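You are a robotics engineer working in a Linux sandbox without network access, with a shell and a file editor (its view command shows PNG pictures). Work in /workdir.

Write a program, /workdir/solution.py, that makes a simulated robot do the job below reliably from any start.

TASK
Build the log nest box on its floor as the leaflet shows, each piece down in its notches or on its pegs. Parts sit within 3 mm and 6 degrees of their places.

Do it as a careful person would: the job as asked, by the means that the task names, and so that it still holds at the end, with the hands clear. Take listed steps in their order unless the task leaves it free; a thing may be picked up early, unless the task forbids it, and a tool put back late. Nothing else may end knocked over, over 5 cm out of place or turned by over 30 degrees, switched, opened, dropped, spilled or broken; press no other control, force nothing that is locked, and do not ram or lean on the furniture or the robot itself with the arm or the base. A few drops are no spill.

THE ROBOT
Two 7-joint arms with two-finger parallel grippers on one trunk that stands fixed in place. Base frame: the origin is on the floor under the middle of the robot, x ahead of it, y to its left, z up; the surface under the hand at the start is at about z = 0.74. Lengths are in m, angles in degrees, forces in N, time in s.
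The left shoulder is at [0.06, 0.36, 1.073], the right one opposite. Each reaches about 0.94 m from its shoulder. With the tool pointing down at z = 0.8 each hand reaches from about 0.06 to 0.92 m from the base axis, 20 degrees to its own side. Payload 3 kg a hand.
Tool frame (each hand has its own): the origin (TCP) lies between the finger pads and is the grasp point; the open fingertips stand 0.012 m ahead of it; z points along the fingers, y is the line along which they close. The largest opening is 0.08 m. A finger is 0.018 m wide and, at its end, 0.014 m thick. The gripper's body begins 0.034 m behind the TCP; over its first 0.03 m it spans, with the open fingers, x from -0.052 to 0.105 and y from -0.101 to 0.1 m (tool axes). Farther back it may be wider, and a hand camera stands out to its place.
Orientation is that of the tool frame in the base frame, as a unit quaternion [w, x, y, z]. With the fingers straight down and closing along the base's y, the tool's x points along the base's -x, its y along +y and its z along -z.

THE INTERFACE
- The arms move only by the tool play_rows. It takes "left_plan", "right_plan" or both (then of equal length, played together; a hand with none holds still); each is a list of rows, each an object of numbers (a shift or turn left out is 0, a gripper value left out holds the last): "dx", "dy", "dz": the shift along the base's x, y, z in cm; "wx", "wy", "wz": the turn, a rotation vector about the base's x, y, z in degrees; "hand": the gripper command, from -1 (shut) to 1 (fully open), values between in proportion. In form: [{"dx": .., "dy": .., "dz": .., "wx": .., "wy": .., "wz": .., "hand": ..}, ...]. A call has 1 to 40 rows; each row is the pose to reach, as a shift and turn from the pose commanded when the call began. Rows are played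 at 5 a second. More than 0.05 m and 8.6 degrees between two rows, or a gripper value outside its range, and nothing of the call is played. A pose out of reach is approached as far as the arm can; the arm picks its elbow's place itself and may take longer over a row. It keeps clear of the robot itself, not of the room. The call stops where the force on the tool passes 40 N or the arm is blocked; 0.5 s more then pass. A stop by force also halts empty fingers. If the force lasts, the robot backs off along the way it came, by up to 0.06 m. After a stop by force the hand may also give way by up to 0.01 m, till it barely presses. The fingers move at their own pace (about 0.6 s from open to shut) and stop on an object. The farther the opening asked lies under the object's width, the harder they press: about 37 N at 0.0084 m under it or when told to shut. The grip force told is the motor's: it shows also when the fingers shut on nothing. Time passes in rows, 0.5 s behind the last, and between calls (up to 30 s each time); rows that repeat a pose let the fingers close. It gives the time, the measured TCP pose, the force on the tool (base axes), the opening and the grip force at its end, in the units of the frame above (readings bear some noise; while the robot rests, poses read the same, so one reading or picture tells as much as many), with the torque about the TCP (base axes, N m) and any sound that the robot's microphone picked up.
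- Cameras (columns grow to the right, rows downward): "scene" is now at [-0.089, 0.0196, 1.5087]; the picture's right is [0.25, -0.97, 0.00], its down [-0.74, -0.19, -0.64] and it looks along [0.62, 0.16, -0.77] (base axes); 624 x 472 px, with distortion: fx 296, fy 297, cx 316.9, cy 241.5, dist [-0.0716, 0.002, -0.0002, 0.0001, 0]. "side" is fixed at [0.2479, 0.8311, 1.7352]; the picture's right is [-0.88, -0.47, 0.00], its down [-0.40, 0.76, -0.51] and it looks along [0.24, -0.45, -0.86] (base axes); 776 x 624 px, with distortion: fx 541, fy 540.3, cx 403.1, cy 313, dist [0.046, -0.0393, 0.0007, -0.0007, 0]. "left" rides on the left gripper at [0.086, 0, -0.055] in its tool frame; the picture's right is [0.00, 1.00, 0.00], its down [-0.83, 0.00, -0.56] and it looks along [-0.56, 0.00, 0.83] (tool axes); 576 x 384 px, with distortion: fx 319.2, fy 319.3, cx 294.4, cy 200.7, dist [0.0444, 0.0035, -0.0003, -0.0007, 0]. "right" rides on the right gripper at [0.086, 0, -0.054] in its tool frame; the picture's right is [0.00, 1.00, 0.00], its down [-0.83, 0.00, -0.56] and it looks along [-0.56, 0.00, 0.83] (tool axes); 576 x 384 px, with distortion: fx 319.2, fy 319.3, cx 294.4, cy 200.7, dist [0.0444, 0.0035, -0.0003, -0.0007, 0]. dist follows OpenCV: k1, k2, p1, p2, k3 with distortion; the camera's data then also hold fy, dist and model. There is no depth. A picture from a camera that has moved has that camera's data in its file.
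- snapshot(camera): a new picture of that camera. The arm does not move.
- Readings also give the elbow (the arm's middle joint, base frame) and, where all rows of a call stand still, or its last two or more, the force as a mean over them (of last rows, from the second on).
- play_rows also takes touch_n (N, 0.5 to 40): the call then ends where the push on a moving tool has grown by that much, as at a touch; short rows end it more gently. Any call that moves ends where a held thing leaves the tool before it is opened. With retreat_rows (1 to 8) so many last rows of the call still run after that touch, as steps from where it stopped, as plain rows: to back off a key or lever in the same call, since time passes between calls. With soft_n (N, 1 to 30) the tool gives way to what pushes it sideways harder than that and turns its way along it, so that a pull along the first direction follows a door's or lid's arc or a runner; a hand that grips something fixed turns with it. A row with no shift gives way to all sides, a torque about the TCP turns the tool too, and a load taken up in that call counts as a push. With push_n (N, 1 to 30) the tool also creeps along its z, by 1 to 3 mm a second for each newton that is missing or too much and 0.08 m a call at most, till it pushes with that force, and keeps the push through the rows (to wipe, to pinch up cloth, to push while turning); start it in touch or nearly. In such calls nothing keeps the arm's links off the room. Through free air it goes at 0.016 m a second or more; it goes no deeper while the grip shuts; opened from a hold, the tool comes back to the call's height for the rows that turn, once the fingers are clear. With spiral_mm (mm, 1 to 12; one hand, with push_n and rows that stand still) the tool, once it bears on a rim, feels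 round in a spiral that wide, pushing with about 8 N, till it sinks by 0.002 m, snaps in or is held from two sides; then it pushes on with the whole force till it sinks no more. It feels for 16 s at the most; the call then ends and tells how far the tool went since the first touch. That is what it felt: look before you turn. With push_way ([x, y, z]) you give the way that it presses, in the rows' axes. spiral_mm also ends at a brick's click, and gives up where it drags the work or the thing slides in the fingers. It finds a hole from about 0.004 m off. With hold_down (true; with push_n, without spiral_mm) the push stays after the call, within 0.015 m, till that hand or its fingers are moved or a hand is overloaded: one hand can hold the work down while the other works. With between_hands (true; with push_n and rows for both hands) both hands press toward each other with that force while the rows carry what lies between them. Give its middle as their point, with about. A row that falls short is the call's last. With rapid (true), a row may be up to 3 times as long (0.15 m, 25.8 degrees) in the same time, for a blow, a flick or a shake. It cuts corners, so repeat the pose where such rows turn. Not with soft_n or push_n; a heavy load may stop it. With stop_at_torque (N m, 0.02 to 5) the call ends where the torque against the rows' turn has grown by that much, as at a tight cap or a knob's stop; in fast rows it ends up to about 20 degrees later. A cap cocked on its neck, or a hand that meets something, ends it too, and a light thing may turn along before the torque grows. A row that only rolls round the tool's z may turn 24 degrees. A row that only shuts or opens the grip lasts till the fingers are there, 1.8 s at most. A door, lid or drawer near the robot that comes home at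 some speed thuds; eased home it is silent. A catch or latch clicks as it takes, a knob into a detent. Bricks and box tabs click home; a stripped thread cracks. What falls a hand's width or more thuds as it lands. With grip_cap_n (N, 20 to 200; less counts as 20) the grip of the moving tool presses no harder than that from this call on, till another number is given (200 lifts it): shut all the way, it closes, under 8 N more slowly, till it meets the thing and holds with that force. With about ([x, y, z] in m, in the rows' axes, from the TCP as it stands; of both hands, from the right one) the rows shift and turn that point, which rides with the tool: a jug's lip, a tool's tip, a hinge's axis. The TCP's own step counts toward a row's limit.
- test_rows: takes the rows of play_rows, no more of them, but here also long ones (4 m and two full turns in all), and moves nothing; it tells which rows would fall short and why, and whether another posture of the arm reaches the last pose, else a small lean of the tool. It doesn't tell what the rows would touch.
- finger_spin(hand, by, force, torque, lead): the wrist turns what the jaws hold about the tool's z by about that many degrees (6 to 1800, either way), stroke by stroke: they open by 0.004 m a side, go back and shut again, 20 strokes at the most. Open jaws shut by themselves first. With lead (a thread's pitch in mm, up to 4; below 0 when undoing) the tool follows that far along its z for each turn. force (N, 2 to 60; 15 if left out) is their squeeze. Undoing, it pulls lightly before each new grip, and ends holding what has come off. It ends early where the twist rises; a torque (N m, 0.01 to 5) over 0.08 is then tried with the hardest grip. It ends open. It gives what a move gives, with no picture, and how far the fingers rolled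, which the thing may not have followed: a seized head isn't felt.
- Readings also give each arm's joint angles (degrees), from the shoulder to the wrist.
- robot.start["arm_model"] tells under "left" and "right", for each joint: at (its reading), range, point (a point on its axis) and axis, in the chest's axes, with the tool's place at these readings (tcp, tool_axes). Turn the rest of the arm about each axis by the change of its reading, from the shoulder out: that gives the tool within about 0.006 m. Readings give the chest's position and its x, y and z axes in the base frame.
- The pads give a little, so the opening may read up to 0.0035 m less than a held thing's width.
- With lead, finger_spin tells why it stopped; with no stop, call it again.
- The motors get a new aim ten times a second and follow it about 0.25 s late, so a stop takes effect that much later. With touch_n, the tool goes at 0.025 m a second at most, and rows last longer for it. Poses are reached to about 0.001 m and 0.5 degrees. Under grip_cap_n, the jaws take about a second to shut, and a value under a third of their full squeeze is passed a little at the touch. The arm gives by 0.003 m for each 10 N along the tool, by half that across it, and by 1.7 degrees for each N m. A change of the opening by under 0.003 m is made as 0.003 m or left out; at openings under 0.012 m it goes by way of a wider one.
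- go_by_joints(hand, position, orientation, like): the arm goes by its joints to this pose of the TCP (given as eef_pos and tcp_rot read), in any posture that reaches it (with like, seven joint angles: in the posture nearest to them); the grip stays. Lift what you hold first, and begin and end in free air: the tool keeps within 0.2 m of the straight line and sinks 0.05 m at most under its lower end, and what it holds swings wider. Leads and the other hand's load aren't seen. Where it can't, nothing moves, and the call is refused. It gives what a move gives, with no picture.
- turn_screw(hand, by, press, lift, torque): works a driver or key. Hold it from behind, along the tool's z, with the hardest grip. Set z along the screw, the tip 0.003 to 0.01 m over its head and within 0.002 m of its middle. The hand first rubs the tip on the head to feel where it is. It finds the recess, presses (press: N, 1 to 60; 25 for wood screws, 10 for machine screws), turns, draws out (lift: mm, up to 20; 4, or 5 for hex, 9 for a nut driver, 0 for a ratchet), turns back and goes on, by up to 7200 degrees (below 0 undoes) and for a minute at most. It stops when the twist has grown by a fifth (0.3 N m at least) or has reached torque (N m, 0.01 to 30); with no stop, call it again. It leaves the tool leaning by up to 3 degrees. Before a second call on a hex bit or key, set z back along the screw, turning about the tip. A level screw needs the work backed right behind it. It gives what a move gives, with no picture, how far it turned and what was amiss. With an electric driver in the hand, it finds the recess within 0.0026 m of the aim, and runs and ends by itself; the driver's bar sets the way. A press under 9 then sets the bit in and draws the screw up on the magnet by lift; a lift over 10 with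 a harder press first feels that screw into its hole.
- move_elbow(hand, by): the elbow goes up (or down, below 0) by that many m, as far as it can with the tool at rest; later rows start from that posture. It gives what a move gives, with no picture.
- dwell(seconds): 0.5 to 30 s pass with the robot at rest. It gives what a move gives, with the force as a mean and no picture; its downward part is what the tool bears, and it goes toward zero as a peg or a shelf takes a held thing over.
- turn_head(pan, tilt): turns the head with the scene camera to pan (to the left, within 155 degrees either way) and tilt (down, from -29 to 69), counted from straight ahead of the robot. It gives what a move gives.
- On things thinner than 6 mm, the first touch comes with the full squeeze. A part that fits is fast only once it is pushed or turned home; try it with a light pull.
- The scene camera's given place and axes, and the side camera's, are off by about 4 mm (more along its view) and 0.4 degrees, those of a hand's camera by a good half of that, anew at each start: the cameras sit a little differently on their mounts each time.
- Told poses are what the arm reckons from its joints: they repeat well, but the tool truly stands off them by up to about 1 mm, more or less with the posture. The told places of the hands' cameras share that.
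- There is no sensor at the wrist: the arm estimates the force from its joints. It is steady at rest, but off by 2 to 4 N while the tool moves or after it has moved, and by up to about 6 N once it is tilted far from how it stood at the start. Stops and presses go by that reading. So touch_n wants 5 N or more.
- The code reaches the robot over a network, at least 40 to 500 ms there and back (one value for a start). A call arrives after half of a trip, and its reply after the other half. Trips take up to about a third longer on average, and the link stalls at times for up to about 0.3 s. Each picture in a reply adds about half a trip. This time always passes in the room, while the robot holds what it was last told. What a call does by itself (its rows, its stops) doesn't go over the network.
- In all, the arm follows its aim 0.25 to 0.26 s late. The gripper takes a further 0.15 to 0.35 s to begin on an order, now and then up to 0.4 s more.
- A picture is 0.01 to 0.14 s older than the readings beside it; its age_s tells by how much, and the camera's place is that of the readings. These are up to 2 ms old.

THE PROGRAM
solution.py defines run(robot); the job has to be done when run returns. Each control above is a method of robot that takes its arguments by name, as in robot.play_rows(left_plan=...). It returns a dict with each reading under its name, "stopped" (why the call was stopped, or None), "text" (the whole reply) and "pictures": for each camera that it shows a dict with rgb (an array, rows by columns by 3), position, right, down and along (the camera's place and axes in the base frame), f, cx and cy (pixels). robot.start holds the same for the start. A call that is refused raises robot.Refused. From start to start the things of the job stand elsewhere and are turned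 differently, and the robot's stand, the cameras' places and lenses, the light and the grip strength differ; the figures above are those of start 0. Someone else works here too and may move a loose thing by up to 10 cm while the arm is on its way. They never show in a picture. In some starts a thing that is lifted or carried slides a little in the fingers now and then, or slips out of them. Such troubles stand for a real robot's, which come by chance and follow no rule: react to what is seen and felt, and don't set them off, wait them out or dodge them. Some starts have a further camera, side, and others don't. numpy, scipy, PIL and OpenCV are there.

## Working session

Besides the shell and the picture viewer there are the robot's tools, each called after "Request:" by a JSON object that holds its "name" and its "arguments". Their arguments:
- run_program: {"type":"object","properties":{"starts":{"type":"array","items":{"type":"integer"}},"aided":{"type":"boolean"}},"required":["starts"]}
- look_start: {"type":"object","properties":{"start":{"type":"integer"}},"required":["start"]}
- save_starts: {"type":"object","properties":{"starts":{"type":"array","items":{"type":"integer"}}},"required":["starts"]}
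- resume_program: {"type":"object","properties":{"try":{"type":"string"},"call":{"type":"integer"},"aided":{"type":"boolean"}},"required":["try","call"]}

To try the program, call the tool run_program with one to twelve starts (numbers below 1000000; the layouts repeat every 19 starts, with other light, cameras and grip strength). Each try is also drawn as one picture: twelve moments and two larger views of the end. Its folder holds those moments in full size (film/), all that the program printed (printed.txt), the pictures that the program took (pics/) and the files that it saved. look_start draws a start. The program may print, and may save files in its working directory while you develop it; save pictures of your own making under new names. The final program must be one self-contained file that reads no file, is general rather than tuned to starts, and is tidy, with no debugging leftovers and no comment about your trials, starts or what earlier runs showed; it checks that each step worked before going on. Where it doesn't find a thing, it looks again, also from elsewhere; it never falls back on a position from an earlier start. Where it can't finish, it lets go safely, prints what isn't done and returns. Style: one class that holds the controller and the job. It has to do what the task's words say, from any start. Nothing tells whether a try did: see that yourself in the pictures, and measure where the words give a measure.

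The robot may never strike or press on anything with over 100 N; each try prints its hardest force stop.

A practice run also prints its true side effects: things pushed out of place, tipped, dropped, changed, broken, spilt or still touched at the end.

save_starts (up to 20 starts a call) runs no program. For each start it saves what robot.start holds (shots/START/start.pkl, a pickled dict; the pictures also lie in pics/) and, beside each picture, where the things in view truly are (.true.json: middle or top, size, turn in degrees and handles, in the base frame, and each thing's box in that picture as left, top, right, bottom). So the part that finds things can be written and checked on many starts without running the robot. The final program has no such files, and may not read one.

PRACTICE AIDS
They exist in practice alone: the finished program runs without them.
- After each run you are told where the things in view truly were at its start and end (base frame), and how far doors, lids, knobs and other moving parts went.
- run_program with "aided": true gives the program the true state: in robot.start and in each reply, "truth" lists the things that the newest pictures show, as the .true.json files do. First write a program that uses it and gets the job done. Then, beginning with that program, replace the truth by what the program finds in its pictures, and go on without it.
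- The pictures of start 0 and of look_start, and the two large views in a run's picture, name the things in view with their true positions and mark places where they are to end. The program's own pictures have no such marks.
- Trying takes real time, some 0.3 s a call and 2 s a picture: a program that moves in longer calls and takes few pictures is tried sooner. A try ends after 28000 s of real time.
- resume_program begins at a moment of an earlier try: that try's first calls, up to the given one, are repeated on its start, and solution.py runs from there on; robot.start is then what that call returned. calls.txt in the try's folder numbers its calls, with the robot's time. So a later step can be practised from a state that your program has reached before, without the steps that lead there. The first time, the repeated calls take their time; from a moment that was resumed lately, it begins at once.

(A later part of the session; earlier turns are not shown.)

```bash
cd /workdir; cat src/c_arm.py src/d_job.py
```

```text
# ---------------------------------------------------------------- the hand and its ways to hold a part

DOWN = np.diag([-1.0, 1.0, -1.0, 1.0])
WRIST_BACK, WRIST_ASIDE, ARM_LENGTH = 0.207, 0.088, 0.714
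# kind: width, height of the grasp point, and its shifts towards the hand's camera to build and to fetch with (mm)
GRASPS = {
    "long log": (22, 4.5, (18, 30, 4, 40, -15), (-35, 85, -85)),
    "short log": (22, 4.5, (3, 14, 24, -12, -24), (67, -67)),
    "ridge": (22, 4.5, (18, 30, 40, -18), (-35, 85, -85)),
    "gable": (22, 51, (0,), ()),
    "roof": (14, 19.5, (0, 15, -15, 28), ()),
    "chimney": (20, 22, (0,), ()),
}
# kind: width, place along the part's upright (mm) and turn (degrees) of the grips for one that lies on its side
SIDE_GRASPS = {"gable": [(56, 28, 0)], "chimney": [(20, 16, 0), (43, 21.5, 90)]}
# how the second hand takes a gable over from the hand that found it lying flat
SECOND_GRIP = frame(55 * MM, 0, 18 * MM, pitch=45) @ DOWN


@cache
def turns(kind):
    """The turns about its own upright that leave a part looking the same."""
    return [frame(yaw=yaw) for yaw in range(0, 360, 30 if kind == "chimney" else 180)]


def hand_boxes(shut, opening):
    """The hand as columns along the tool's z (mm): from x, to x, from |y|, to |y|, and how far ahead each reaches."""
    inner, outer = shut / 2, opening / 2
    return np.array([(-9, 9, inner, outer + 14, 12), (-10, 10, inner, outer + 20, -7), (-11, 11, inner, outer + 27, -14),
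                     (-35, 35, -1, 104, -31), (-55, -30, -1, 21, -42), (30, 116, -1, 21, -41), (-98, 98, -1, 98, -102)])


def gap_to(cloud, tool, boxes):
    """The least distance (mm, 40 at most) between the hand's columns and the cloud."""
    local = apply(inv(tool), cloud) / MM
    local = local[(abs(local[:, :2]) < 160).all(1) & (local[:, 2] < boxes[:, 4].max() + 40)]
    x, y, z = local[:, :1], abs(local[:, 1:2]), local[:, 2:]
    x0, x1, y0, y1, ahead = boxes.T
    return np.maximum.reduce([x0 - x, x - x1, np.where(y0 < 0, -99, y0 - y), y - y1, z - ahead]).min(initial=40)


def gap_to_table(tool, boxes):
    corners = np.array([(x, y, b[4]) for b in boxes for x in b[:2] for y in (b[3], -b[3])]) * MM
    return (apply(tool, corners)[:, 2].min() - TABLE) / MM


def grips_from_above(width, height, shifts, ends=(), rolls=()):
    """Grips with the hand upright, pitched or rolled. A rough one serves to fetch a part, not to build with."""
    for (rank, shift), pitch, roll in product(enumerate(shifts + ends), (0, 12, -12, 22, -22, 32, 42), (0, *rolls)):
        lean = frame(-shift * MM, 0, 0 if roll else height * MM, roll=roll) @ frame(pitch=pitch)
        tilt = np.radians(abs(pitch))
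        back = (height + roll ** 2 / 100 + abs(roll) / 7 if roll else 0) + 9 * np.tan(tilt) - 12 * (1 / np.cos(tilt) - 1)
        rough = bool(roll or shift in ends)
        cost = 0.4 * rank + abs(pitch) / 8 + abs(roll) / 2 + 8 * rough
        yield Record(pose=lean @ frame(z=back * MM) @ DOWN, width=width, cost=cost, rough=rough)


@cache
def grips(kind, rough=False):
    """Ways to hold a part, upright or fallen, the plainest first. Each has the tool's pose in the part's frame."""
    found = list(grips_from_above(*GRASPS[kind], (7, -7, 12, -12, 16, -16, 20, -20) if kind in LOGS else ()))
    for lie in lies(kind)[1:]:
        if kind in LOGS:
            found += [changed(grip, pose=inv(lie) @ grip.pose, rough=True) for grip in found if grip.pose[2, 2] < -0.5]
        for width, height, yaw in SIDE_GRASPS.get(kind, ()):
            found += [changed(grip, pose=frame(z=height * MM) @ inv(lie) @ frame(yaw=yaw) @ grip.pose, rough=True)
                      for grip in grips_from_above(width, 4.5, (0,))]
    for pitch in (45, -45, 60, -60) if kind == "chimney" else ():
        found.append(Record(pose=frame(z=14 * MM, pitch=pitch) @ frame(z=7.5 * MM) @ DOWN, width=20, cost=5, rough=False))
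    return [changed(grip, hand=hand) for grip in cheapest(found) if rough or not grip.rough
            if gap_to(SHAPES[kind].cloud, grip.pose, hand_boxes(grip.width + 12, grip.width + 12)) > 0.8 for hand in HANDS]


def grips_of(holds):
    return list({id(hold.grip): hold.grip for hold in holds}.values())


def fingertips(part):
    """Tool poses, in the part's level frame, that set the shut fingertips on its top, each with its lean."""
    points = apply(lie_of(part), part.shape.points)
    end = points[:, 0].max() / MM - 12
    top = points[abs(points[:, 0]) > 5 * MM, 2].max()
    for x, yaw, pitch in product((20, -20, end, -end) if part.kind in LOGS else (0,), range(0, 360, 90), (0, 28, -28)):
        spot = frame(x * MM, points[:, 1].mean(), top, yaw, pitch)
        yield spot @ frame(-9 * np.sign(pitch) * MM, 0, 12 * MM) @ DOWN, abs(pitch)


def shoves(part):
    """What fingertips on its top can do to a part: their way in its level frame, whether it rolls, and its new pose."""
    flat = part.kind == "roof" or (part.kind == "gable" and lie_of(part) is not UPRIGHT)
    for side in (-1, 1):
        for way in [(30, 0, 0), (60, 0, 0)] + [(0, 30, 0), (0, 60, 0)] * flat:
            way = np.multiply(way, side * MM)
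            yield way, False, level(part) @ frame(*way) @ lie_of(part)
        if part.kind in LOGS:
            pose = level(part) @ frame(y=side * 18.5 * MM, roll=-side * 90) @ lie_of(part)
            if pose[2, 2] > -0.5 or part.kind != "ridge":
                yield np.array([0, side * 37 * MM, 0]), True, pose @ frame(roll=180 * (pose[2, 2] < -0.5))


def meeting(grip):
    """Where a gable is handed over: before the chest, with each hand leaning in from its own side."""
    first, second = grip.pose[:3, 2], SECOND_GRIP[:3, 2]
    left, up = (second - first) * (1 if grip.hand == "left" else -1), -first - second
    pose = np.eye(4)
    pose[:3, :3] = [axis / norm(axis) for axis in (np.cross(left, up), left, up)]
    return frame(0.46, 0, TABLE + 0.32, pitch=-25) @ pose


def backed(tool, distance):
    return tool @ frame(z=-distance * MM)


def raised(pose, distance, way=(0, 0, 1)):
    return frame(*np.multiply(way, distance * MM)) @ pose


# ---------------------------------------------------------------- the controller and the job

# outward bearing, radius and lean of the hand for the overview; it also waits at the first
LOOKOUTS = ((42, 0.38, 16), (0, 0.38, 24), (-46, 0.4, 20), (-34, 0.67, 8), (-12, 0.67, 8), (10, 0.67, 8), (32, 0.67, 8))
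WAITING_JOINTS = [-20, -21, -20, 136, -6, 80, 6]
PATIENCE = 16
ON_TABLE = spread(8, 8, 0.4, 0.05, 0.05, 4)
ANYHOW = spread(8, 8, 6, 15, 5, 5)
HOUSE = spread(2, 2, 0.6, 0.08, 0.08, 0.7)
IN_HAND = spread(5, 0.4, 2, 0.7, 3, 0.4)
SLIDE = spread(4, 0.4, 2.5, 0.5, 3, 0.4)
IN_PLACE = spread(2, 2, 3, 2, 2, 1.5)


def leeway(part):
    """How far a loose part may be from where it was last seen."""
    return IN_PLACE if askew(part) else np.kron(np.eye(2), abs(lie_of(part)[:3, :3].T)) @ ON_TABLE


class NestBoxBuilder:
    """Finds the parts, and builds them up piece by piece. What goes amiss raises a RuntimeError and is tried anew."""

    def __init__(self, robot):
        self.robot = robot
        self.readings = robot.start
        arms = robot.start["arm_model"]
        self.shoulders = {h: np.add(robot.start["chest position"], arms[h]["point"][0]) for h in HANDS}
        self.wrist_middles = {h: np.mean(arms[h]["range"][6]) * np.sign(arms[h]["axis"][6][2]) for h in HANDS}
        self.mounts = {hand: np.eye(4) for hand in HANDS}
        self.house = []
        self.loose = []
        self.fixtures = []
        self.ground = None
        self.held = None
        self.reaching = None
        self.mishaps = []

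    # ------------------------------------------------------------ moving

    def tool(self, hand):
        pose = frame(*self.readings[hand + "_eef_pos"])
        pose[:3, :3] = Rotation.from_quat(np.roll(self.readings[hand + "_tcp_rot"], -1)).as_matrix()
        return pose

    def width(self, hand):
        return self.readings[hand + "_width"] / MM

    def polar(self, hand, tool):
        """A tool pose seen from the shoulder: bearing, radius, height, twist against the bearing, and two leans."""
        x, y, _ = tool[:3, 3] - self.shoulders[hand]
        bearing, middle = np.degrees(np.arctan2(y, x)), self.wrist_middles[hand]
        turned = tool @ DOWN
        yaw = np.degrees(np.arctan2(turned[1, 0] - turned[0, 1], turned[0, 0] + turned[1, 1]))
        lean = np.degrees(untwist(frame(yaw=-yaw) @ turned)[3:5])
        return np.array([bearing, np.hypot(x, y), tool[2, 3], (yaw - bearing - middle + 180) % 360 - 180 + middle, *lean])

    def from_polar(self, hand, polar):
        bearing, radius, z, yaw, *lean = polar
        return (frame(*self.shoulders[hand][:2], z, bearing) @ frame(radius, yaw=yaw)
                @ twist(np.r_[0, 0, 0, np.radians(lean), 0]) @ DOWN)

    def stretch(self, hand, tool):
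        """How far the wrist has to be from the shoulder."""
        x, y, z = apply(inv(tool), self.shoulders[hand])
        return np.hypot(np.hypot(x, y) - WRIST_ASIDE, z + WRIST_BACK)

    def strain(self, hand, tool):
        """How awkward a pose is for the arm; infinite out of reach."""
        stretch = self.stretch(hand, tool)
        if not 0.2 < stretch < ARM_LENGTH - 0.004:
            return np.inf
        yaw, *lean = self.polar(hand, tool)[3:]
        if abs(yaw - self.wrist_middles[hand]) > 152 + norm(lean) / 3:
            return np.inf
        return 0.03 / (ARM_LENGTH - stretch) + max(0.25 - stretch, 0) * 80 + (yaw / 130) ** 2

    def arm_gap(self, hand, tool, cloud):
        """The least distance (mm) between the cloud and the forearm, which keeps above the line from wrist to shoulder."""
        wrist = apply(tool, np.array([0, 0, -WRIST_BACK]))
        arm, tall = self.shoulders[hand] - wrist, cloud[cloud[:, 2] > wrist[2] - 0.13] - wrist
        return norm(tall - np.outer(np.clip(tall @ arm / (arm @ arm), 0, 1), arm), axis=1).min(initial=1) / MM - 80

    def rows(self, hand, poses, opening=None):
        start, rows, last = self.tool(hand), [], np.zeros(3)
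        for pose in poses:
            turn = Rotation.from_matrix(pose[:3, :3] @ start[:3, :3].T).as_rotvec(degrees=True)
            last = min(turn, turn * (1 - 360 / max(norm(turn), 1e-9)), key=lambda way: norm(way - last))
            row = dict(zip(("dx", "dy", "dz", "wx", "wy", "wz"), np.r_[(pose - start)[:3, 3] * 100, last].tolist()))
            rows.append(row if opening is None else {**row, "hand": float(np.clip(opening / 40 - 1, -1, 1))})
        return {hand + "_plan": rows}

    def play(self, hand, poses, opening=None, **options):
        """Plays the poses, and tells whether they were played to the end."""
        poses = [*poses, poses[-1]]
        for chunk in np.array_split(poses, -(-len(poses) // 40)):
            self.readings = self.robot.play_rows(**self.rows(hand, chunk, opening), **options)
            if self.held and self.width(self.held.hand) < self.held.width - 6:
                kind, self.held = self.held.part.kind, None
                raise RuntimeError(f"the {kind} left the fingers")
            if self.readings["stopped"]:
                return False
        return True

    def move(self, hand, goal):
        """Moves straight to the goal."""
        start = self.tool(hand)
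        length, angle = apart(start, goal)
        count = int(max(length / 0.03, angle / 6)) + 1
        poses = [start @ twist(untwist(inv(start) @ goal) * (k + 1) / count) for k in range(count)]
        if not self.play(hand, poses) or apart(self.tool(hand), goal)[0] > 3 * MM:
            raise RuntimeError(f"the {hand} hand did not get where it should")

    def withdraw(self, hand):
        """Draws the hand back along its fingers, gently at first."""
        self.play(hand, [backed(self.tool(hand), way) for way in (3, 9, 18, 32, 52, 74, 90)])
        self.reaching = None

    def set_fingers(self, hand, opening):
        return self.play(hand, [self.tool(hand)] * 2, opening)

    def scene(self):
        return self.house + self.loose + self.fixtures

    def route(self, hand, start, goal, load=None):
        """Poses that lead over everything, swinging about the shoulder; None if there is no clear way."""
        cloud = cloud_of(without(self.scene(), load and load.part))
        boxes = hand_boxes(0, 50)
        if load:
            local = apply(inv(load.seat), load.part.shape.cloud) / MM
            boxes = np.vstack([boxes] + [(cut[0, 0], cut[-1, 0], -1, abs(cut[:, 1]).max(), cut[:, 2].max())
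                                         for cut in np.array_split(local[local[:, 0].argsort()], 6)])
        a, b = self.polar(hand, start), self.polar(hand, goal)
        wanted = min(28, *(gap_to(cloud, pose, boxes) - 2 for pose in (start, goal)))
        farthest = max(ARM_LENGTH - 0.006, *(self.stretch(hand, pose) for pose in (start, goal))) + 0.002
        ways = sorted(product(np.arange(0, 0.25, 0.03), (1, 0.62, 0.5, 0.38)), key=lambda way: way[0] + 0.25 * (1 - way[1]))
        for rise, radius in ways:
            nodes = np.array([a, a, a, b, b, b])
            nodes[1:5, 2] = np.maximum(nodes[1:5, 2], min(a[2], b[2]) + rise)
            nodes[2:4, 1] = np.minimum(nodes[2:4, 1], radius)
            poses = []
            for one, other in zip(nodes, nodes[1:]):
                way = abs(other - one)
                length = norm([np.radians(way[0]) * max(one[1], other[1]), way[1], way[2]])
                count = int(np.ceil(max(length / 0.042, norm([abs((other - one)[[0, 3]].sum()), *way[4:]]) / 7)))
                poses += [self.from_polar(hand, one + (other - one) * (k + 1) / count) for k in range(count)]
            if all(self.stretch(hand, pose) < farthest and gap_to(cloud, pose, boxes) >= wanted
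                   and self.arm_gap(hand, pose, cloud) > 0 and gap_to_table(pose, boxes) > 10 for pose in poses):
                return poses or [goal]
        return None

    def travel(self, hand, goal, opening=None, exact=True):
        load = self.held if self.held and self.held.hand == hand else None
        poses = self.route(hand, self.tool(hand), goal, load)
        if poses is None:
            raise RuntimeError(f"no clear way for the {hand} hand")
        if not self.play(hand, poses, opening):
            raise RuntimeError(f"the {hand} hand was stopped on its way ({self.readings['stopped']})")
        if exact and apart(self.tool(hand), goal)[0] > 3 * MM:
            self.move(hand, goal)

    def wound_up(self, hand):
        """Whether the shoulder's first and third joints have turned against each other."""
        joints = self.readings[hand + "_joint angles"]
        return abs(joints[0] - joints[2]) > 45

    def lookout(self, hand, bearing, radius, lean):
        return self.from_polar(hand, (bearing * np.sign(self.shoulders[hand][1]), radius, TABLE + 0.34, 0, 0, lean))

    def park(self, hand):
        goal = self.lookout(hand, *LOOKOUTS[0])
        if apart(self.tool(hand), goal)[0] > 0.01:
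            self.travel(hand, goal, 80, exact=False)
        if self.wound_up(hand):
            orientation = np.roll(Rotation.from_matrix(goal[:3, :3]).as_quat(), 1).tolist()
            self.readings = self.robot.go_by_joints(hand=hand, position=goal[:3, 3].tolist(), orientation=orientation,
                                                    like=WAITING_JOINTS)

    # ------------------------------------------------------------ looking

    def look(self, hand):
        picture = self.robot.snapshot(camera=hand)["pictures"][hand]
        view = make_view(picture, hand, self.tool(hand), self.width(hand) * MM)
        view.pose = view.told @ self.mounts[hand]
        return view

    def look_from(self, hand, poses):
        self.park(other_than(hand))
        views = []
        for pose in poses:
            self.travel(hand, pose, 80, exact=False)
            views.append(self.look(hand))
            views[-1].colours = colours(views[-1])
        return views

    def overview(self):
        """Pictures of the whole table from both hands."""
        return [view for hand in HANDS for view in self.look_from(hand, [self.lookout(hand, *at) for at in LOOKOUTS])]

    def close_views(self, hand, spot):
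        """Pictures of a spot from two sides, or of the nearest spot that the hand can get over."""
        bearing, radius = self.polar(hand, frame(*spot[:2]))[:2]
        height, cloud = cloud_of(self.house)[:, 2].max() + 0.12, cloud_of(self.scene())
        over = self.from_polar(hand, (bearing, np.clip(radius, 0.36, 0.68), height, 0, 0, 0))[:3, 3]
        poses = [frame(*over, bearing + yaw, 8) @ DOWN for yaw in (-80, 80)]
        return self.look_from(hand, [pose for pose in poses if self.berth(hand, pose, 80, cloud)[0] < 3])
```

```bash
cd /workdir; sed -n 1,260p src/e_job.py
```

```text
    def survey(self):
        """Finds the table, the leaflet, the house and the loose parts anew."""
        views = self.overview()
        self.ground = find_ground(views)
        self.fixtures = [find_leaflet(views, self.ground)]
        guesses = [part for part in candidates(views, SECTIONS, 0.45) if self.ground[cells(part.pose[:3, 3])]]
        first = not self.house
        if first:
            likeliest = []
            for part in guesses:
                if len(likeliest) < 14 and not clashes(part, likeliest):
                    likeliest.append(part)
            fit(views, [([part], ON_TABLE) for part in likeliest], self.fixtures, (6, 5, 4, 3, 2, 2), self.mounts)
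        self.loose = []
        self.find_house(views, [part.pose for part in guesses if part.kind == "floor"])
        self.find_loose(views, [part for part in guesses if part.kind != "floor"])
        if first:
            self.calibrate(views)
        self.find_missing(views)
        for count in range(1, len(self.house))[-2:]:
            if not self.sits(views, self.house[count]):
                del self.house[count:]
                self.find_missing(views)
                break
        self.find_ridge(views)

    def calibrate(self, views):
        """Finds how each camera truly sits on its hand."""
        for hand in HANDS[::-1]:
            middle = self.shoulders[hand][:2] * [1, 0.6] + [0.42, 0]
            spots = [part.pose[:2, 3] for part in self.house + self.loose]
            views += self.close_views(hand, min(spots, key=lambda spot: norm(spot - middle)))
        bodies = [([part], leeway(part)) for part in self.house + self.loose]
        fit(views, bodies, self.scene(), (8, 5, 3, 2, 2, 2), self.mounts)

    def house_at(self, pose, count):
        """The floor, lying flat at that place, with so many pieces on it."""
        floor = resting("floor", *pose[:2, 3], heading(pose))
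        return [make_part("floor", floor)] + [make_part(kind, floor @ place) for kind, place in STEPS[:count]]

    def pieces_to_come(self):
        return self.house_at(self.house[0].pose, len(STEPS))[len(self.house):]

    def find_house(self, views, poses):
        """Finds the house where it stood or at one of the poses, with the next piece if that has come to sit."""
        options = []
        for pose in [part.pose for part in self.house[:1]] + poses:
            if self.house and pose[:3, 0] @ self.house[0].pose[:3, 0] < 0:
                pose = pose @ frame(yaw=180)
            house = self.house_at(pose, len(self.house[1:]))
            near = best_views(views, house[0])
            fit(near, [(house, ON_TABLE)], house + self.fixtures, (8, 6, 4, 3, 2))
            options.append((joint_agreement(near, house, house + self.fixtures), house))
        score, house = max(options, key=lambda option: option[0], default=(0, None))
        if score < 0.5:
            raise RuntimeError("the floor was not found")
        self.house = house
        self.house += [piece for piece in self.pieces_to_come()[:1] if self.sits(views, piece)]

    def sits(self, views, piece):
        """Whether the pictures show a piece of the house in its place."""
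        seen, near, scene = changed(piece), best_views(views, piece), without(self.scene(), piece)
        fit(near, [([seen], IN_PLACE)], scene, (5, 4, 3, 2))
        off, angle = apart(seen.pose, piece.pose)
        return off < 2.5 * MM and angle < 5 and likeness(near, seen, scene) > 0.62

    def missing(self):
        """How many parts of each kind are needed and not found yet. The ridge counts as a long log."""
        needed = Counter(piece.kind.replace("ridge", "long log") for piece in self.pieces_to_come())
        return needed - Counter(part.kind for part in self.loose)

    def find_loose(self, views, guesses):
        """Finds the parts that stand on the table, and logs that lie on their sides."""
        bars = [*product(("long log", "short log"), lies("long log")[:2]), ("gable", UPRIGHT)]
        found = []
        for guess in guesses:
            if clashes(guess, self.scene() + found):
                continue
            options = [make_part(kind, resting(kind, *guess.pose[:2, 3], heading(guess.pose), lie))
                       for kind, lie in (bars if SECTIONS[guess.kind][0] == "wood" else [(guess.kind, UPRIGHT)])]
            best = likeliest_fit(views, options, leeway, self.scene() + found)
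            if best.likeness > 0.72:
                found.append(best)
        for part in sorted(found, key=lambda part: -part.likeness):
            if self.missing()[part.kind]:
                self.loose.append(part)

    def find_missing(self, views):
        """Seeks the missing parts in any pose; failing that, looks closely where things went amiss and at the house."""
        spots = [self.house[0].pose[:3, 3], *self.mishaps[-1:]]
        while self.missing():
            if any([self.find_fallen(views, kind) for kind in self.missing()]):
                continue
            if not spots:
                break
            spot = spots.pop()
            views += self.close_views(min(HANDS, key=lambda hand: norm(self.shoulders[hand] - spot)), spot)

    def find_fallen(self, views, kind):
        """Seeks one more part of that kind, and tells whether it found one."""
        guesses = fallen_guesses(views, kind, self.scene(), self.ground)
        part = likeliest_fit(views, guesses, lambda part: ANYHOW, self.scene())
        if part.likeness < 0.62:
            return False
        if not askew(part):
            part.pose = settled(part)
            fit(best_views(views, part), [([part], leeway(part))], self.scene(), (4, 3, 2))
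        self.loose.append(part)
        return True

    def find_ridge(self, views):
        """Tells the ridge from the long logs by its peg."""
        if any(piece.kind == "ridge" for piece in self.house):
            return
        options = [(peg_likeness(views, pose, without(self.scene(), log)), log, pose)
                   for log in self.loose if log.kind == "long log"
                   for pose in [log.pose, log.pose @ frame(roll=180)][: 1 if lie_of(log) is UPRIGHT else 2]]
        score, log, pose = max(options, key=lambda option: option[0], default=(0, None, None))
        if score > (0.5 if self.missing()["long log"] else 0):
            log.kind, log.shape, log.pose = "ridge", SHAPES["ridge"], pose

    # ------------------------------------------------------------ planning

    def berth(self, hand, tool, width, cloud):
        """What it costs to have the hand there with that width between its fingers, and the opening that suits best."""
        best = (np.inf, None)
        strain = np.inf if tool[2, 2] > -0.45 else max(self.strain(hand, pose) for pose in (tool, backed(tool, 90)))
        if strain < np.inf and self.arm_gap(hand, tool, cloud) > 0:
            strain += 4 * min(sum(norm(tool[:3, 3] - spot) < 0.02 for spot in self.mishaps), 2)
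            for play in (1.5, 2.5, 3.5, 5, 8):
                boxes = hand_boxes(width, width + 2 * play)
                gap = gap_to(cloud, tool, boxes)
                if gap < 1 or gap_to_table(tool, boxes) < 0.4:
                    break
                best = min(best, (strain + 6 / (gap + 0.5) + 4 / play, width + 2 * play))
        return best

    def holds(self, part, obstacles, ways):
        """How those of the grips that can do so hold the part where it is."""
        cloud = cloud_of([other for other in without(obstacles, part) if distance(other, part) < 0.45])
        for grip, turn in product(ways, turns(part.kind)):
            cost, opening = self.berth(grip.hand, part.pose @ turn @ grip.pose, grip.width, cloud)
            if opening:
                yield Record(grip=grip, pose=part.pose @ turn, opening=opening, berth=cost, cost=grip.cost + cost)

    def effort(self, part, obstacles):
        """The cost of the best way to take a part up."""
        return min((hold.cost for hold in islice(self.holds(part, obstacles, grips(part.kind, True)), 12)), default=99)

    def make_plan(self, act, part, take, goal, cost=0.0, **more):
        """A plan to take a part by that hold and bring it to the goal; up is the way in which it comes off there."""
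        plan = Record(act=act, part=part, hand=take.grip.hand, start=take.pose, grip=take.grip.pose, seat=take.grip.pose,
                      width=take.grip.width, opening=take.opening, release=take.opening, goal=goal, up=(0, 0, 1),
                      cost=take.cost + cost)
        return changed(plan, **more)

    def carries(self, act, part, takes, goal, **more):
        """The plans that bring a part from one of these holds to the goal."""
        puts = self.holds(make_part(part.kind, goal), without(self.scene(), part), grips_of(takes))
        return [self.make_plan(act, part, take, put.pose, put.berth, release=put.opening, **more)
                for put in puts for take in takes if take.grip is put.grip]

    def first_workable(self, plans):
        """The cheapest of the plans whose whole way is clear and within the arm's reach."""
        for plan in cheapest(plans, 25):
            self.park(other_than(plan.hand))
            if self.wound_up(plan.hand) and not self.held:
                self.park(plan.hand)
            take, put = plan.start @ plan.grip, plan.goal @ plan.grip
            lifted = self.tool(plan.hand) if self.held else backed(take, 90)
            there = self.route(plan.hand, self.tool(plan.hand), lifted)
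            across = self.route(plan.hand, lifted, raised(put, 70, plan.up), plan)
            if there and across:
                poses = there[::-5][::-1] + [take] + across[::5] + across[-1:] + [put]
                if not any("fall short" in key for key in self.robot.test_rows(**self.rows(plan.hand, poses))):
                    return plan
        return None

    def room(self, obstacles):
        """A map of how far each cell is from the obstacles and the table's rim."""
        free = cv2.erode(self.ground, np.ones((31, 31))) * (height_map(obstacles) < 2 * MM)
        return cv2.distanceTransform(free.astype(np.uint8), cv2.DIST_L2, 5) * CELL

    def free_spots(self, part, lie, obstacles):
        """Places and headings on the open table for a part, roomy and near ones first."""
        room, wanted = self.room(obstacles), 0.12 if part.kind == "gable" else 0.06
        places, spots = GRID[::12, ::12].reshape(-1, 2), []
        way = norm(places - part.pose[:2, 3], axis=1) + norm(places - self.house[0].pose[:2, 3], axis=1)
        for yaw in range(0, 180 if lie is UPRIGHT else 360, 30):
            footprint = apply(frame(yaw=yaw) @ lie, part.shape.cloud[::7])[:, :2]
            gap = room[cells(places[:, None] + footprint)].min(1)
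            spots += [(way[i] - 15 * min(gap[i], wanted), *places[i], yaw) for i in np.flatnonzero(gap > 0.022)]
        return [spot[1:] for spot in sorted(spots)]

    def plans_aside(self, part, takes, act):
        """Plans that bring a part from these holds to where it can be taken at ease, however far the house has grown."""
        kind, to_come = part.kind, self.pieces_to_come()
        obstacles = without(self.scene(), part) + to_come
        puts = cheapest(put for piece in [piece for piece in to_come if piece.kind == kind][:1]
                        for put in self.holds(piece, self.house, grips(kind)))
        usable = grips_of(put for put in puts if put.cost < puts[0].cost + 8) or grips(kind)
        lie = min(lies(kind), key=lambda lie: (lie @ takes[0].grip.pose)[2, 2])
        plans = []
        for spot in self.free_spots(part, lie, obstacles)[:1500]:
            later = make_part(kind, resting(kind, *spot, lie if kind == "chimney" else UPRIGHT))
            if options := self.carries(act, part, takes, resting(kind, *spot, lie)):
                if any(hold.berth < 2.5 for hold in self.holds(later, obstacles, usable[:20])):
                    plans.append(options)
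            if len(plans) == 6:
                break
        return sum(plans, [])

    def plan_aside(self, part, rough=False):
        takes = cheapest(islice(self.holds(part, self.scene(), grips(part.kind, rough)), 30), 6)
        return takes and self.first_workable(self.plans_aside(part, takes, self.fetch))

    def plan_shove(self, part, wanted):
        """A plan to slide or roll a part with the shut fingertips, to a pose that passes the test and has most room."""
        others = without(self.scene(), part)
        room, cloud, plans = self.room(others), cloud_of(others), []
        before = room[cells(cloud_of([part]))]
        for way, rolls, outcome in shoves(part):
            shift = (outcome - part.pose)[:3, 3]
            after = [room[cells(cloud_of([part]) + share * shift)] for share in (0.5, 1)]
            gain = np.minimum(after[1], 0.1).mean() - np.minimum(before, 0.1).mean()
            if max(np.mean(gaps == 0) for gaps in after) > np.mean(before == 0) + 0.01 or not wanted(outcome, gain):
                continue
            slide = frame(*level(part)[:3, :3] @ way)
            for (tips, lean), hand in product(fingertips(part), HANDS):
                tool = level(part) @ frame(*way * rolls / -4) @ tips
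                cost = max(self.berth(hand, pose, 0, cloud)[0] for pose in (tool, slide @ tool)) + lean / 8 - 200 * gain
                if cost < np.inf and not (rolls and lean):
                    take = Record(grip=Record(hand=hand, pose=inv(part.pose) @ tool, width=0), pose=part.pose, opening=0, cost=cost)
                    plans.append(self.make_plan(self.shove, part, take, slide @ part.pose, rolls=rolls, outcome=outcome))
        return self.first_workable(plans)

    def plan_righting(self, part):
        """A plan that takes a fallen part a step towards standing upright on the table."""
        if askew(part):
            return self.plan_aside(part) or self.plan_aside(part, True)
        if part.kind in LOGS:
            return self.plan_shove(part, lambda outcome, gain: outcome[2, 2] > 0.9)
        plans = []
        for take in self.holds(part, self.scene(), [grip for grip in grips("gable", True) if grip.pose[0, 2] > -0.01]):
            goal, hand = meeting(take.grip), take.grip.hand
            cost = self.strain(hand, goal @ take.grip.pose) + self.strain(other_than(hand), goal @ SECOND_GRIP)
            plans.append(self.make_plan(self.hand_over, part, take, goal, cost, release=76))
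        return self.first_workable(plans)

    def plan_access(self, parts):
        """A plan that moves one of the parts, or what hems it in, to a better place."""
        efforts = [self.effort(part, self.scene()) for part in parts]
        blockers = [other for part, effort in zip(parts, efforts) for other in without(self.loose, *parts)
                    if distance(part, other) < 0.2 and effort > self.effort(part, without(self.scene(), other)) + 4]
        plans = chain((self.plan_aside(part) for part in blockers + parts),
                      (self.plan_aside(part, True) for part in parts + blockers),
                      (self.plan_shove(part, lambda outcome, gain: gain > 0) for part in parts
                       if part.kind != "chimney" and not askew(part)))
        return next(filter(None, plans), None)
```

```bash
cd /workdir; sed -n 261,500p src/e_job.py; cat src/z_dev.py
```

```text
    def plan_building(self, parts, piece):
        """A plan that builds one of the parts in as that piece; those near the house go first."""
        plans = []
        for part in parts:
            takes = list(self.holds(part, self.scene(), grips(part.kind)))
            farness = 15 * min(distance(part, self.house[0]), 0.28)
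            plans += [changed(plan, cost=plan.cost + farness) for plan in
                      self.carries(self.build_in, part, takes, piece.pose, up=piece.pose[:3, 2]) if plan.cost < 18]
        return self.first_workable(plans)

    def plan_next(self):
        """The next thing to do: right what has fallen, clear away what the house would hem in, or build."""
        fallen = [part for part in self.loose if askew(part) or (lie_of(part) is not UPRIGHT and part.kind != "chimney")]
        for part in sorted(fallen, key=lambda part: -cloud_of([part])[:, 2].mean()):
            if plan := self.plan_righting(part) or self.plan_access([part]):
                return plan

        piece = self.pieces_to_come()[0]
        standing, grown = without(self.loose, *fallen), self.house + [piece] + self.fixtures
        hemmed = [part for part in standing if distance(part, self.house[0]) < 0.3
                  and self.effort(part, grown) > self.effort(part, self.fixtures) + 3]
        parts = [part for part in hemmed if part.kind == piece.kind][:1] or [part for part in standing if part.kind == piece.kind]
        for part in without(hemmed, *parts):
            if plan := self.plan_aside(part):
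                return plan
        if plan := self.plan_building(parts, piece) or self.plan_access(parts):
            return plan
        raise RuntimeError(f"found no {piece.kind} that a hand can get at")

    # ------------------------------------------------------------ handling

    def confirm(self, hand, part):
        """Looks whether a loose part and its neighbours lie as they should, and corrects the part's pose."""
        views, others = [self.look(hand)], without(self.scene(), part)
        fit(views, [([part], leeway(part))], self.scene(), (12, 8, 5, 3, 2, 2))
        rolled = likeness(views, changed(part, pose=part.pose @ frame(roll=90)), others) if part.kind in LOGS else 0
        if likeness(views, part, others) < max(0.6, rolled - 0.04):
            raise RuntimeError(f"the {part.kind} does not lie as expected")
        for other in without(self.loose, part):
            share, amount = agreement([shrunk(views[0])], other, self.scene())
            if amount > 30 and share < 0.35:
                raise RuntimeError(f"a {other.kind} is no longer where it was")

    def reach(self, hand, tool, opening):
        """Goes along the fingers to the pose, ready to stop at a touch."""
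        self.reaching = Record(hand=hand, opening=opening)
        self.play(hand, [backed(tool, way) for way in range(85, -1, -5)], touch_n=8)
        if apart(self.tool(hand), tool)[0] > 3.5 * MM:
            raise RuntimeError(f"the {hand} hand met something")

    def approach(self, plan):
        """Brings the fingers to the plan's part, after a close look at it."""
        plan.part.pose = plan.start
        self.travel(plan.hand, backed(plan.start @ plan.grip, 90), plan.opening)
        self.confirm(plan.hand, plan.part)
        self.reach(plan.hand, plan.part.pose @ plan.grip, plan.opening)

    def squeeze(self, hand, width):
        shut = self.set_fingers(hand, 0) or self.set_fingers(hand, 0)
        if not shut or abs(self.width(hand) - width) > 1 + width / 10:
            raise RuntimeError(f"the {hand} fingers did not close on their part")

    def pick(self, plan):
        self.approach(plan)
        self.squeeze(plan.hand, plan.width)
        self.loose, self.held = without(self.loose, plan.part), plan
        self.withdraw(plan.hand)

    def sight(self):
        """Measures how the held part sits in the fingers, and gives the picture."""
        plan = self.held
        views = [self.look(plan.hand)]
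        plan.part.pose = self.tool(plan.hand) @ inv(plan.grip)
        if plan.part.kind == "chimney":
            fit(views, [([plan.part], IN_HAND)], [], (16, 10, 6, 4, 3, 2))
        else:
            search([shrunk(views[0])], plan.part, SLIDE, IN_HAND)
        plan.seat = inv(plan.part.pose) @ self.tool(plan.hand)
        return views

    def sight_house(self):
        """Measures, in one picture, both the held part and where the house stands."""
        views = self.sight()
        self.house = self.house_at(self.house[0].pose, len(self.house) - 1)
        scene = self.scene() + [self.held.part]
        fit(views, [(self.house, HOUSE)], scene, (8, 5, 3, 2, 2))
        if joint_agreement(views, self.house, scene) < 0.35:
            raise RuntimeError("the house is no longer as it was")

    def lower(self, goal, start):
        """Brings the held part down onto the goal by touch, from that height, and tells how many mm it stays short."""
        plan = self.held
        heights = [*range(start, 20, -5), 20, 19, 17, *range(15, 0, -2), -0.3]
        self.reaching = Record(hand=plan.hand, opening=plan.release)
        self.play(plan.hand, [raised(goal, height, plan.up) @ plan.seat for height in heights], touch_n=8)
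        return (self.tool(plan.hand) - goal @ plan.seat)[:3, 3] @ plan.up / MM

    def release(self):
        """Lets go and draws the hand back."""
        plan, self.held = self.held, None
        self.set_fingers(plan.hand, plan.release)
        self.withdraw(plan.hand)

    def set_down(self, plan):
        self.travel(plan.hand, raised(plan.goal, 70) @ plan.seat)
        self.sight()
        self.move(plan.hand, raised(plan.goal, 45) @ plan.seat)
        self.lower(plan.goal, 40)
        self.release()
        plan.part.pose = plan.goal
        self.loose.append(plan.part)
        self.confirm(plan.hand, plan.part)

    def fetch(self, plan):
        self.pick(plan)
        self.set_down(plan)

    def put_away(self):
        """Sets the held part down on the open table."""
        held = self.held
        held.part.pose = self.tool(held.hand) @ inv(held.grip)
        grip = Record(hand=held.hand, pose=held.grip, width=held.width, cost=0)
        take = Record(grip=grip, pose=held.part.pose, opening=0, cost=0)
        plan = self.first_workable(self.plans_aside(held.part, [take], self.set_down))
        if not plan:
            raise RuntimeError(f"there is no place to put the {held.part.kind}")
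        self.held = plan
        self.set_down(plan)

    def shove(self, plan):
        """Presses lightly on the part's top and drags it; a log that rolls rises over its rounded edge."""
        self.approach(plan)
        tool, way = plan.part.pose @ plan.grip, (plan.goal - plan.start)[:3, 3]
        self.play(plan.hand, [frame(*way * share) @ raised(tool, 2.7 * plan.rolls * np.sin(np.pi * share) - 3)
                              for share in (0, 0, *np.linspace(0, 1, 13))])
        self.withdraw(plan.hand)
        plan.part.pose = plan.outcome
        self.confirm(plan.hand, plan.part)

    def hand_over(self, plan):
        """Takes a flat gable by its edges; the other hand takes it by its faces and stands it up."""
        other = other_than(plan.hand)
        self.pick(plan)
        self.travel(plan.hand, plan.goal @ plan.grip)
        self.sight()
        tool = plan.part.pose @ SECOND_GRIP
        self.travel(other, backed(tool, 90), 46)
        self.reach(other, tool, 46)
        self.squeeze(other, 22)
        self.release()
        self.held = changed(plan, hand=other, grip=SECOND_GRIP, seat=SECOND_GRIP, width=22, release=38)
        self.put_away()

    def build_in(self, plan):
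        hand, part = plan.hand, plan.part
        place = inv(self.house[0].pose) @ plan.goal

        def over(height):
            return raised(self.house[0].pose @ place, height, plan.up) @ plan.seat

        self.pick(plan)
        self.travel(hand, over(70))
        self.sight_house()
        for height in (22, 32, 22):
            self.move(hand, over(height))
            self.sight_house()
            if self.lower(self.house[0].pose @ place, height - 2) < 3:
                break
        else:
            raise RuntimeError(f"the {part.kind} does not go down")
        self.release()
        views = [self.look(hand)]
        part.pose = self.house[0].pose @ place
        fit(views, [(self.house, HOUSE), ([part], IN_PLACE)], self.scene() + [part], (10, 7, 5, 3, 2, 2))
        off, angle = apart(part.pose, self.house[0].pose @ place)
        if off > 6 * MM or angle > 6 or likeness(views, part, self.scene()) < 0.5:
            raise RuntimeError(f"the {part.kind} does not sit in its place")
        self.house = self.house_at(self.house[0].pose, len(self.house))

    def clear_hands(self):
        """Draws back a hand that is down among the parts, and puts what is still held on the table."""
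        if self.reaching:
            if not (self.held and self.held.hand == self.reaching.hand):
                self.set_fingers(self.reaching.hand, self.reaching.opening)
            self.withdraw(self.reaching.hand)
        if self.held:
            self.put_away()

    # ------------------------------------------------------------ the job

    def carry_out(self, plan):
        """Where a plan fails, its places are noted, so that the next one goes another way."""
        try:
            plan.act(plan)
        except RuntimeError:
            self.mishaps += [(plan.start @ plan.grip)[:3, 3], self.tool(plan.hand)[:3, 3]]
            raise

    def build(self):
        """Builds till the house is whole, or till too many tries have brought it no further."""
        patience, best, sure = PATIENCE, 0, False
        while len(self.house) <= len(STEPS) and patience > 0:
            try:
                if sure:
                    self.carry_out(self.plan_next())
                else:
                    self.clear_hands()
                    self.survey()
                patience, sure = patience - 1, True
            except (RuntimeError, self.robot.Refused) as trouble:
                print(f"Step {len(self.house)}: {trouble}.")
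                patience, sure = patience - 1, False
            if len(self.house) > best:
                patience, best, self.mishaps = PATIENCE, len(self.house), []

    def finish(self):
        """Frees and parks both hands, and tells what is not done."""
        try:
            self.clear_hands()
            for hand in HANDS:
                self.park(hand)
        except (RuntimeError, self.robot.Refused) as trouble:
            print(f"While clearing the hands: {trouble}.")
            if self.held:
                self.held.up, part = (0, 0, 1), self.held.part
                part.pose = self.tool(self.held.hand) @ inv(self.held.seat)
                height = int((cloud_of([part])[:, 2].min() - TABLE) / MM)
                self.lower(raised(part.pose, -height), height)
                self.release()
        left = [kind for kind, _ in STEPS[len(self.house[1:]):]]
        print(f"Not built in: {', '.join(left)}." if left else "The nest box is built.")


def run(robot):
    builder = NestBoxBuilder(robot)
    builder.build()
    builder.finish()


# ======== development hook (not part of the final program)
def run(robot):
    import pickle, time, traceback, os, builtins
    LOG = open('log.txt', 'w'); FITS = []; N = [0]; T = [0.0]; STATES = []; TRUTH = {}; TOOLS = {}
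    def log(*a):
        builtins.print('[%d %.0fs]' % (N[0], T[0]), *a, file=LOG, flush=True)
    class Proxy:
        start = robot.start
        Refused = robot.Refused
        def __getattr__(s, name):
            def call(**k):
                N[0] += 1
                o = getattr(robot, name)(**k)
                T[0] = o.get('time', T[0])
                if name == 'test_rows':
                    if any('fall short' in q for q in o): log('TEST', o['text'][:300])
                elif name != 'snapshot':
                    h = 'left' if 'left_plan' in k or k.get('hand') == 'left' else 'right'
                    TOOLS[N[0]] = (h, o[h + '_eef_pos'], o[h + '_tcp_rot'], o[h + '_width'], o[h + '_force'], o[h + '_joint angles'])
                    if name == 'go_by_joints': log('UNWIND', h, o[h + '_joint angles'])
                    if o['stopped'] or 'sound' in o['text'].lower() or 'heard' in o['text'].lower(): log('STOP', h, o['stopped'], o[h + '_eef_pos'], o[h + '_force'], o[h + '_width'], {q: v for q, v in o.items() if 'sound' in q or 'hear' in q})
                    if o[h + '_elbow'][2] < 1.05: log('low elbow', h, o[h + '_elbow'], o[h + '_joint angles'])
                elif 'truth' in o: TRUTH[N[0]] = o['truth']
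                return o
            return call
    g = globals()
    def tw(T): return np.array2string(untwist(T) * [1e3, 1e3, 1e3, 57.3, 57.3, 57.3], precision=1, suppress_small=True, max_line_width=200)
    def state(s): return {k: ([(p.kind, p.pose.copy()) for p in v] if k in ('house', 'loose', 'fixtures') else np.packbits(v > 0) if k == 'ground' else dict(v)) for k, v in vars(s).items() if k in ('house', 'loose', 'fixtures', 'ground', 'mounts') and v is not None}
    def dump(): pickle.dump((FITS, STATES, TRUTH, TOOLS), open('fits.pkl', 'wb'))
    real_fit = fit; QUIET = [0]
    def my_fit(views, bodies, scene, radii, mounts=None):
        before = [b[0][0].pose.copy() for b in bodies]
        real_fit(views, bodies, scene, radii, mounts)
        if mounts: log('mounts', *(tw(m) for m in mounts.values()))
        if len(views) == 1 and views[0].light.shape[0] > 300 and not QUIET[0]:
            FITS.append((views[0].n, views[0].hand, views[0].pose, views[0].width, [(p.kind, p.pose.copy()) for p in (scene + [q for b in bodies for q in b[0] if all(q is not r for r in scene)])], before))
            for (parts, sp), b in zip(bodies, before):
                sa = np.array([agreement(views, p, scene) for p in parts]); p = parts[0]
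                log('   fit', p.kind, tw(inv(b) @ p.pose), 'like %.2f' % likeness(views, p, scene), 'agr %.2f amt %d' % (sa[:, 0] @ sa[:, 1] / (sa[:, 1].sum() + 1e-6), sa[:, 1].sum()),
                    'rolled %.2f' % likeness(views, changed(p, pose=p.pose @ frame(roll=90)), without(scene, p)) if p.kind in LOGS else '')
    g['fit'] = my_fit
    real_search = search
    def my_search(views, part, *a):
        b = part.pose.copy(); real_search(views, part, *a); log('   search', part.kind, tw(inv(b) @ part.pose), 'agr %.2f' % agreement(views, part, [])[0])
        FITS.append((views[0].n, views[0].hand, views[0].pose, views[0].width, [(part.kind, part.pose.copy())], [b]))
    g['search'] = my_search
    rng = np.random.default_rng(int(abs(robot.start['left_eef_pos'][0]) * 1e4) + DEV_SEED)
    DROPS = {int(rng.choice(steps)): rng.uniform(*share) for steps, share in DEV_DROPS}
    class Dev(NestBoxBuilder):
        drop = None
        def look(s, hand):
            v = super().look(hand); v.n = N[0]; v.width = s.width(hand); return v
        def survey(s):
            n = N[0]; t = time.process_time()
            try: super().survey()
            finally:
                log('survey from', n, 'house', len(s.house) - 1, dict(Counter(p.kind for p in s.loose)), np.sort([getattr(p, 'likeness', 1) for p in s.loose])[:4].round(2), '%.0fs' % (time.process_time() - t))
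                for p in s.loose:
                    if askew(p) or lie_of(p) is not UPRIGHT: log('   fallen', p.kind, tw(p.pose), 'askew' if askew(p) else 'lying', '%.2f' % p.likeness)
        def plan_next(s):
            STATES.append((N[0], state(s))); dump()
            t = time.process_time(); plan = super().plan_next()
            log('== step', len(s.house), plan.act.__name__, plan.hand, plan.part.kind, plan.part.pose[:2, 3].round(3), '->', plan.goal[:2, 3].round(3), 'cost %.1f open %d' % (plan.cost, plan.opening), 'grip', tw(plan.grip @ DOWN), '%.0fs' % (time.process_time() - t))
            s.drop = DROPS.pop(len(s.house), None) if plan.act.__name__ == 'build_in' else None
            return plan
        def travel(s, hand, goal, *a, **k):
            if s.drop is not None and s.held:
                poses = s.route(hand, s.tool(hand), goal, s.held); share, s.drop = s.drop, None
                s.play(hand, [s.tool(hand)] + poses[:int(len(poses) * share)]); log('DROP', s.held.part.kind, s.tool(hand)[:3, 3].round(3))
                a = rng.uniform(3, 7) * rng.choice([-1, 1]); s.play(hand, [s.tool(hand) @ frame(roll=k * a) for k in (1, 2, 3, 4)])
                s.set_fingers(hand, s.held.width + 10)
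                s.set_fingers(hand, 0)
            super().travel(hand, goal, *a, **k)
        def lower(s, goal, *a):
            h = s.held.hand; f0 = np.array(s.readings[h + '_force']); r = super().lower(goal, *a)
            log('   lower short %.2f' % r, 'dF', (s.readings[h + '_force'] - f0).round(1), 'w', s.readings[h + '_width'], 'err', tw(inv(goal) @ s.tool(h) @ inv(s.held.seat))); return r
    job = Dev(Proxy()); t0 = time.time()
    g['print'] = lambda *a: (log('PRINT', *a), builtins.print('[%d]' % N[0], *a))
    try: job.build(); job.finish()
    except Exception: log(traceback.format_exc()); builtins.print(traceback.format_exc()[-300:])
    STATES.append((N[0], state(job))); dump()
    builtins.print('built', len(job.house) - 1, 'real %.0f' % (time.time() - t0))


DEV_SEED = 0
DEV_DROPS = [([1, 2, 3, 4, 5, 6, 7, 8, 17], (0, 0)), ([15, 16, 17, 17], (0, 0)), ([9, 10, 11, 12, 13, 14], (0.2, 0.9))]
```

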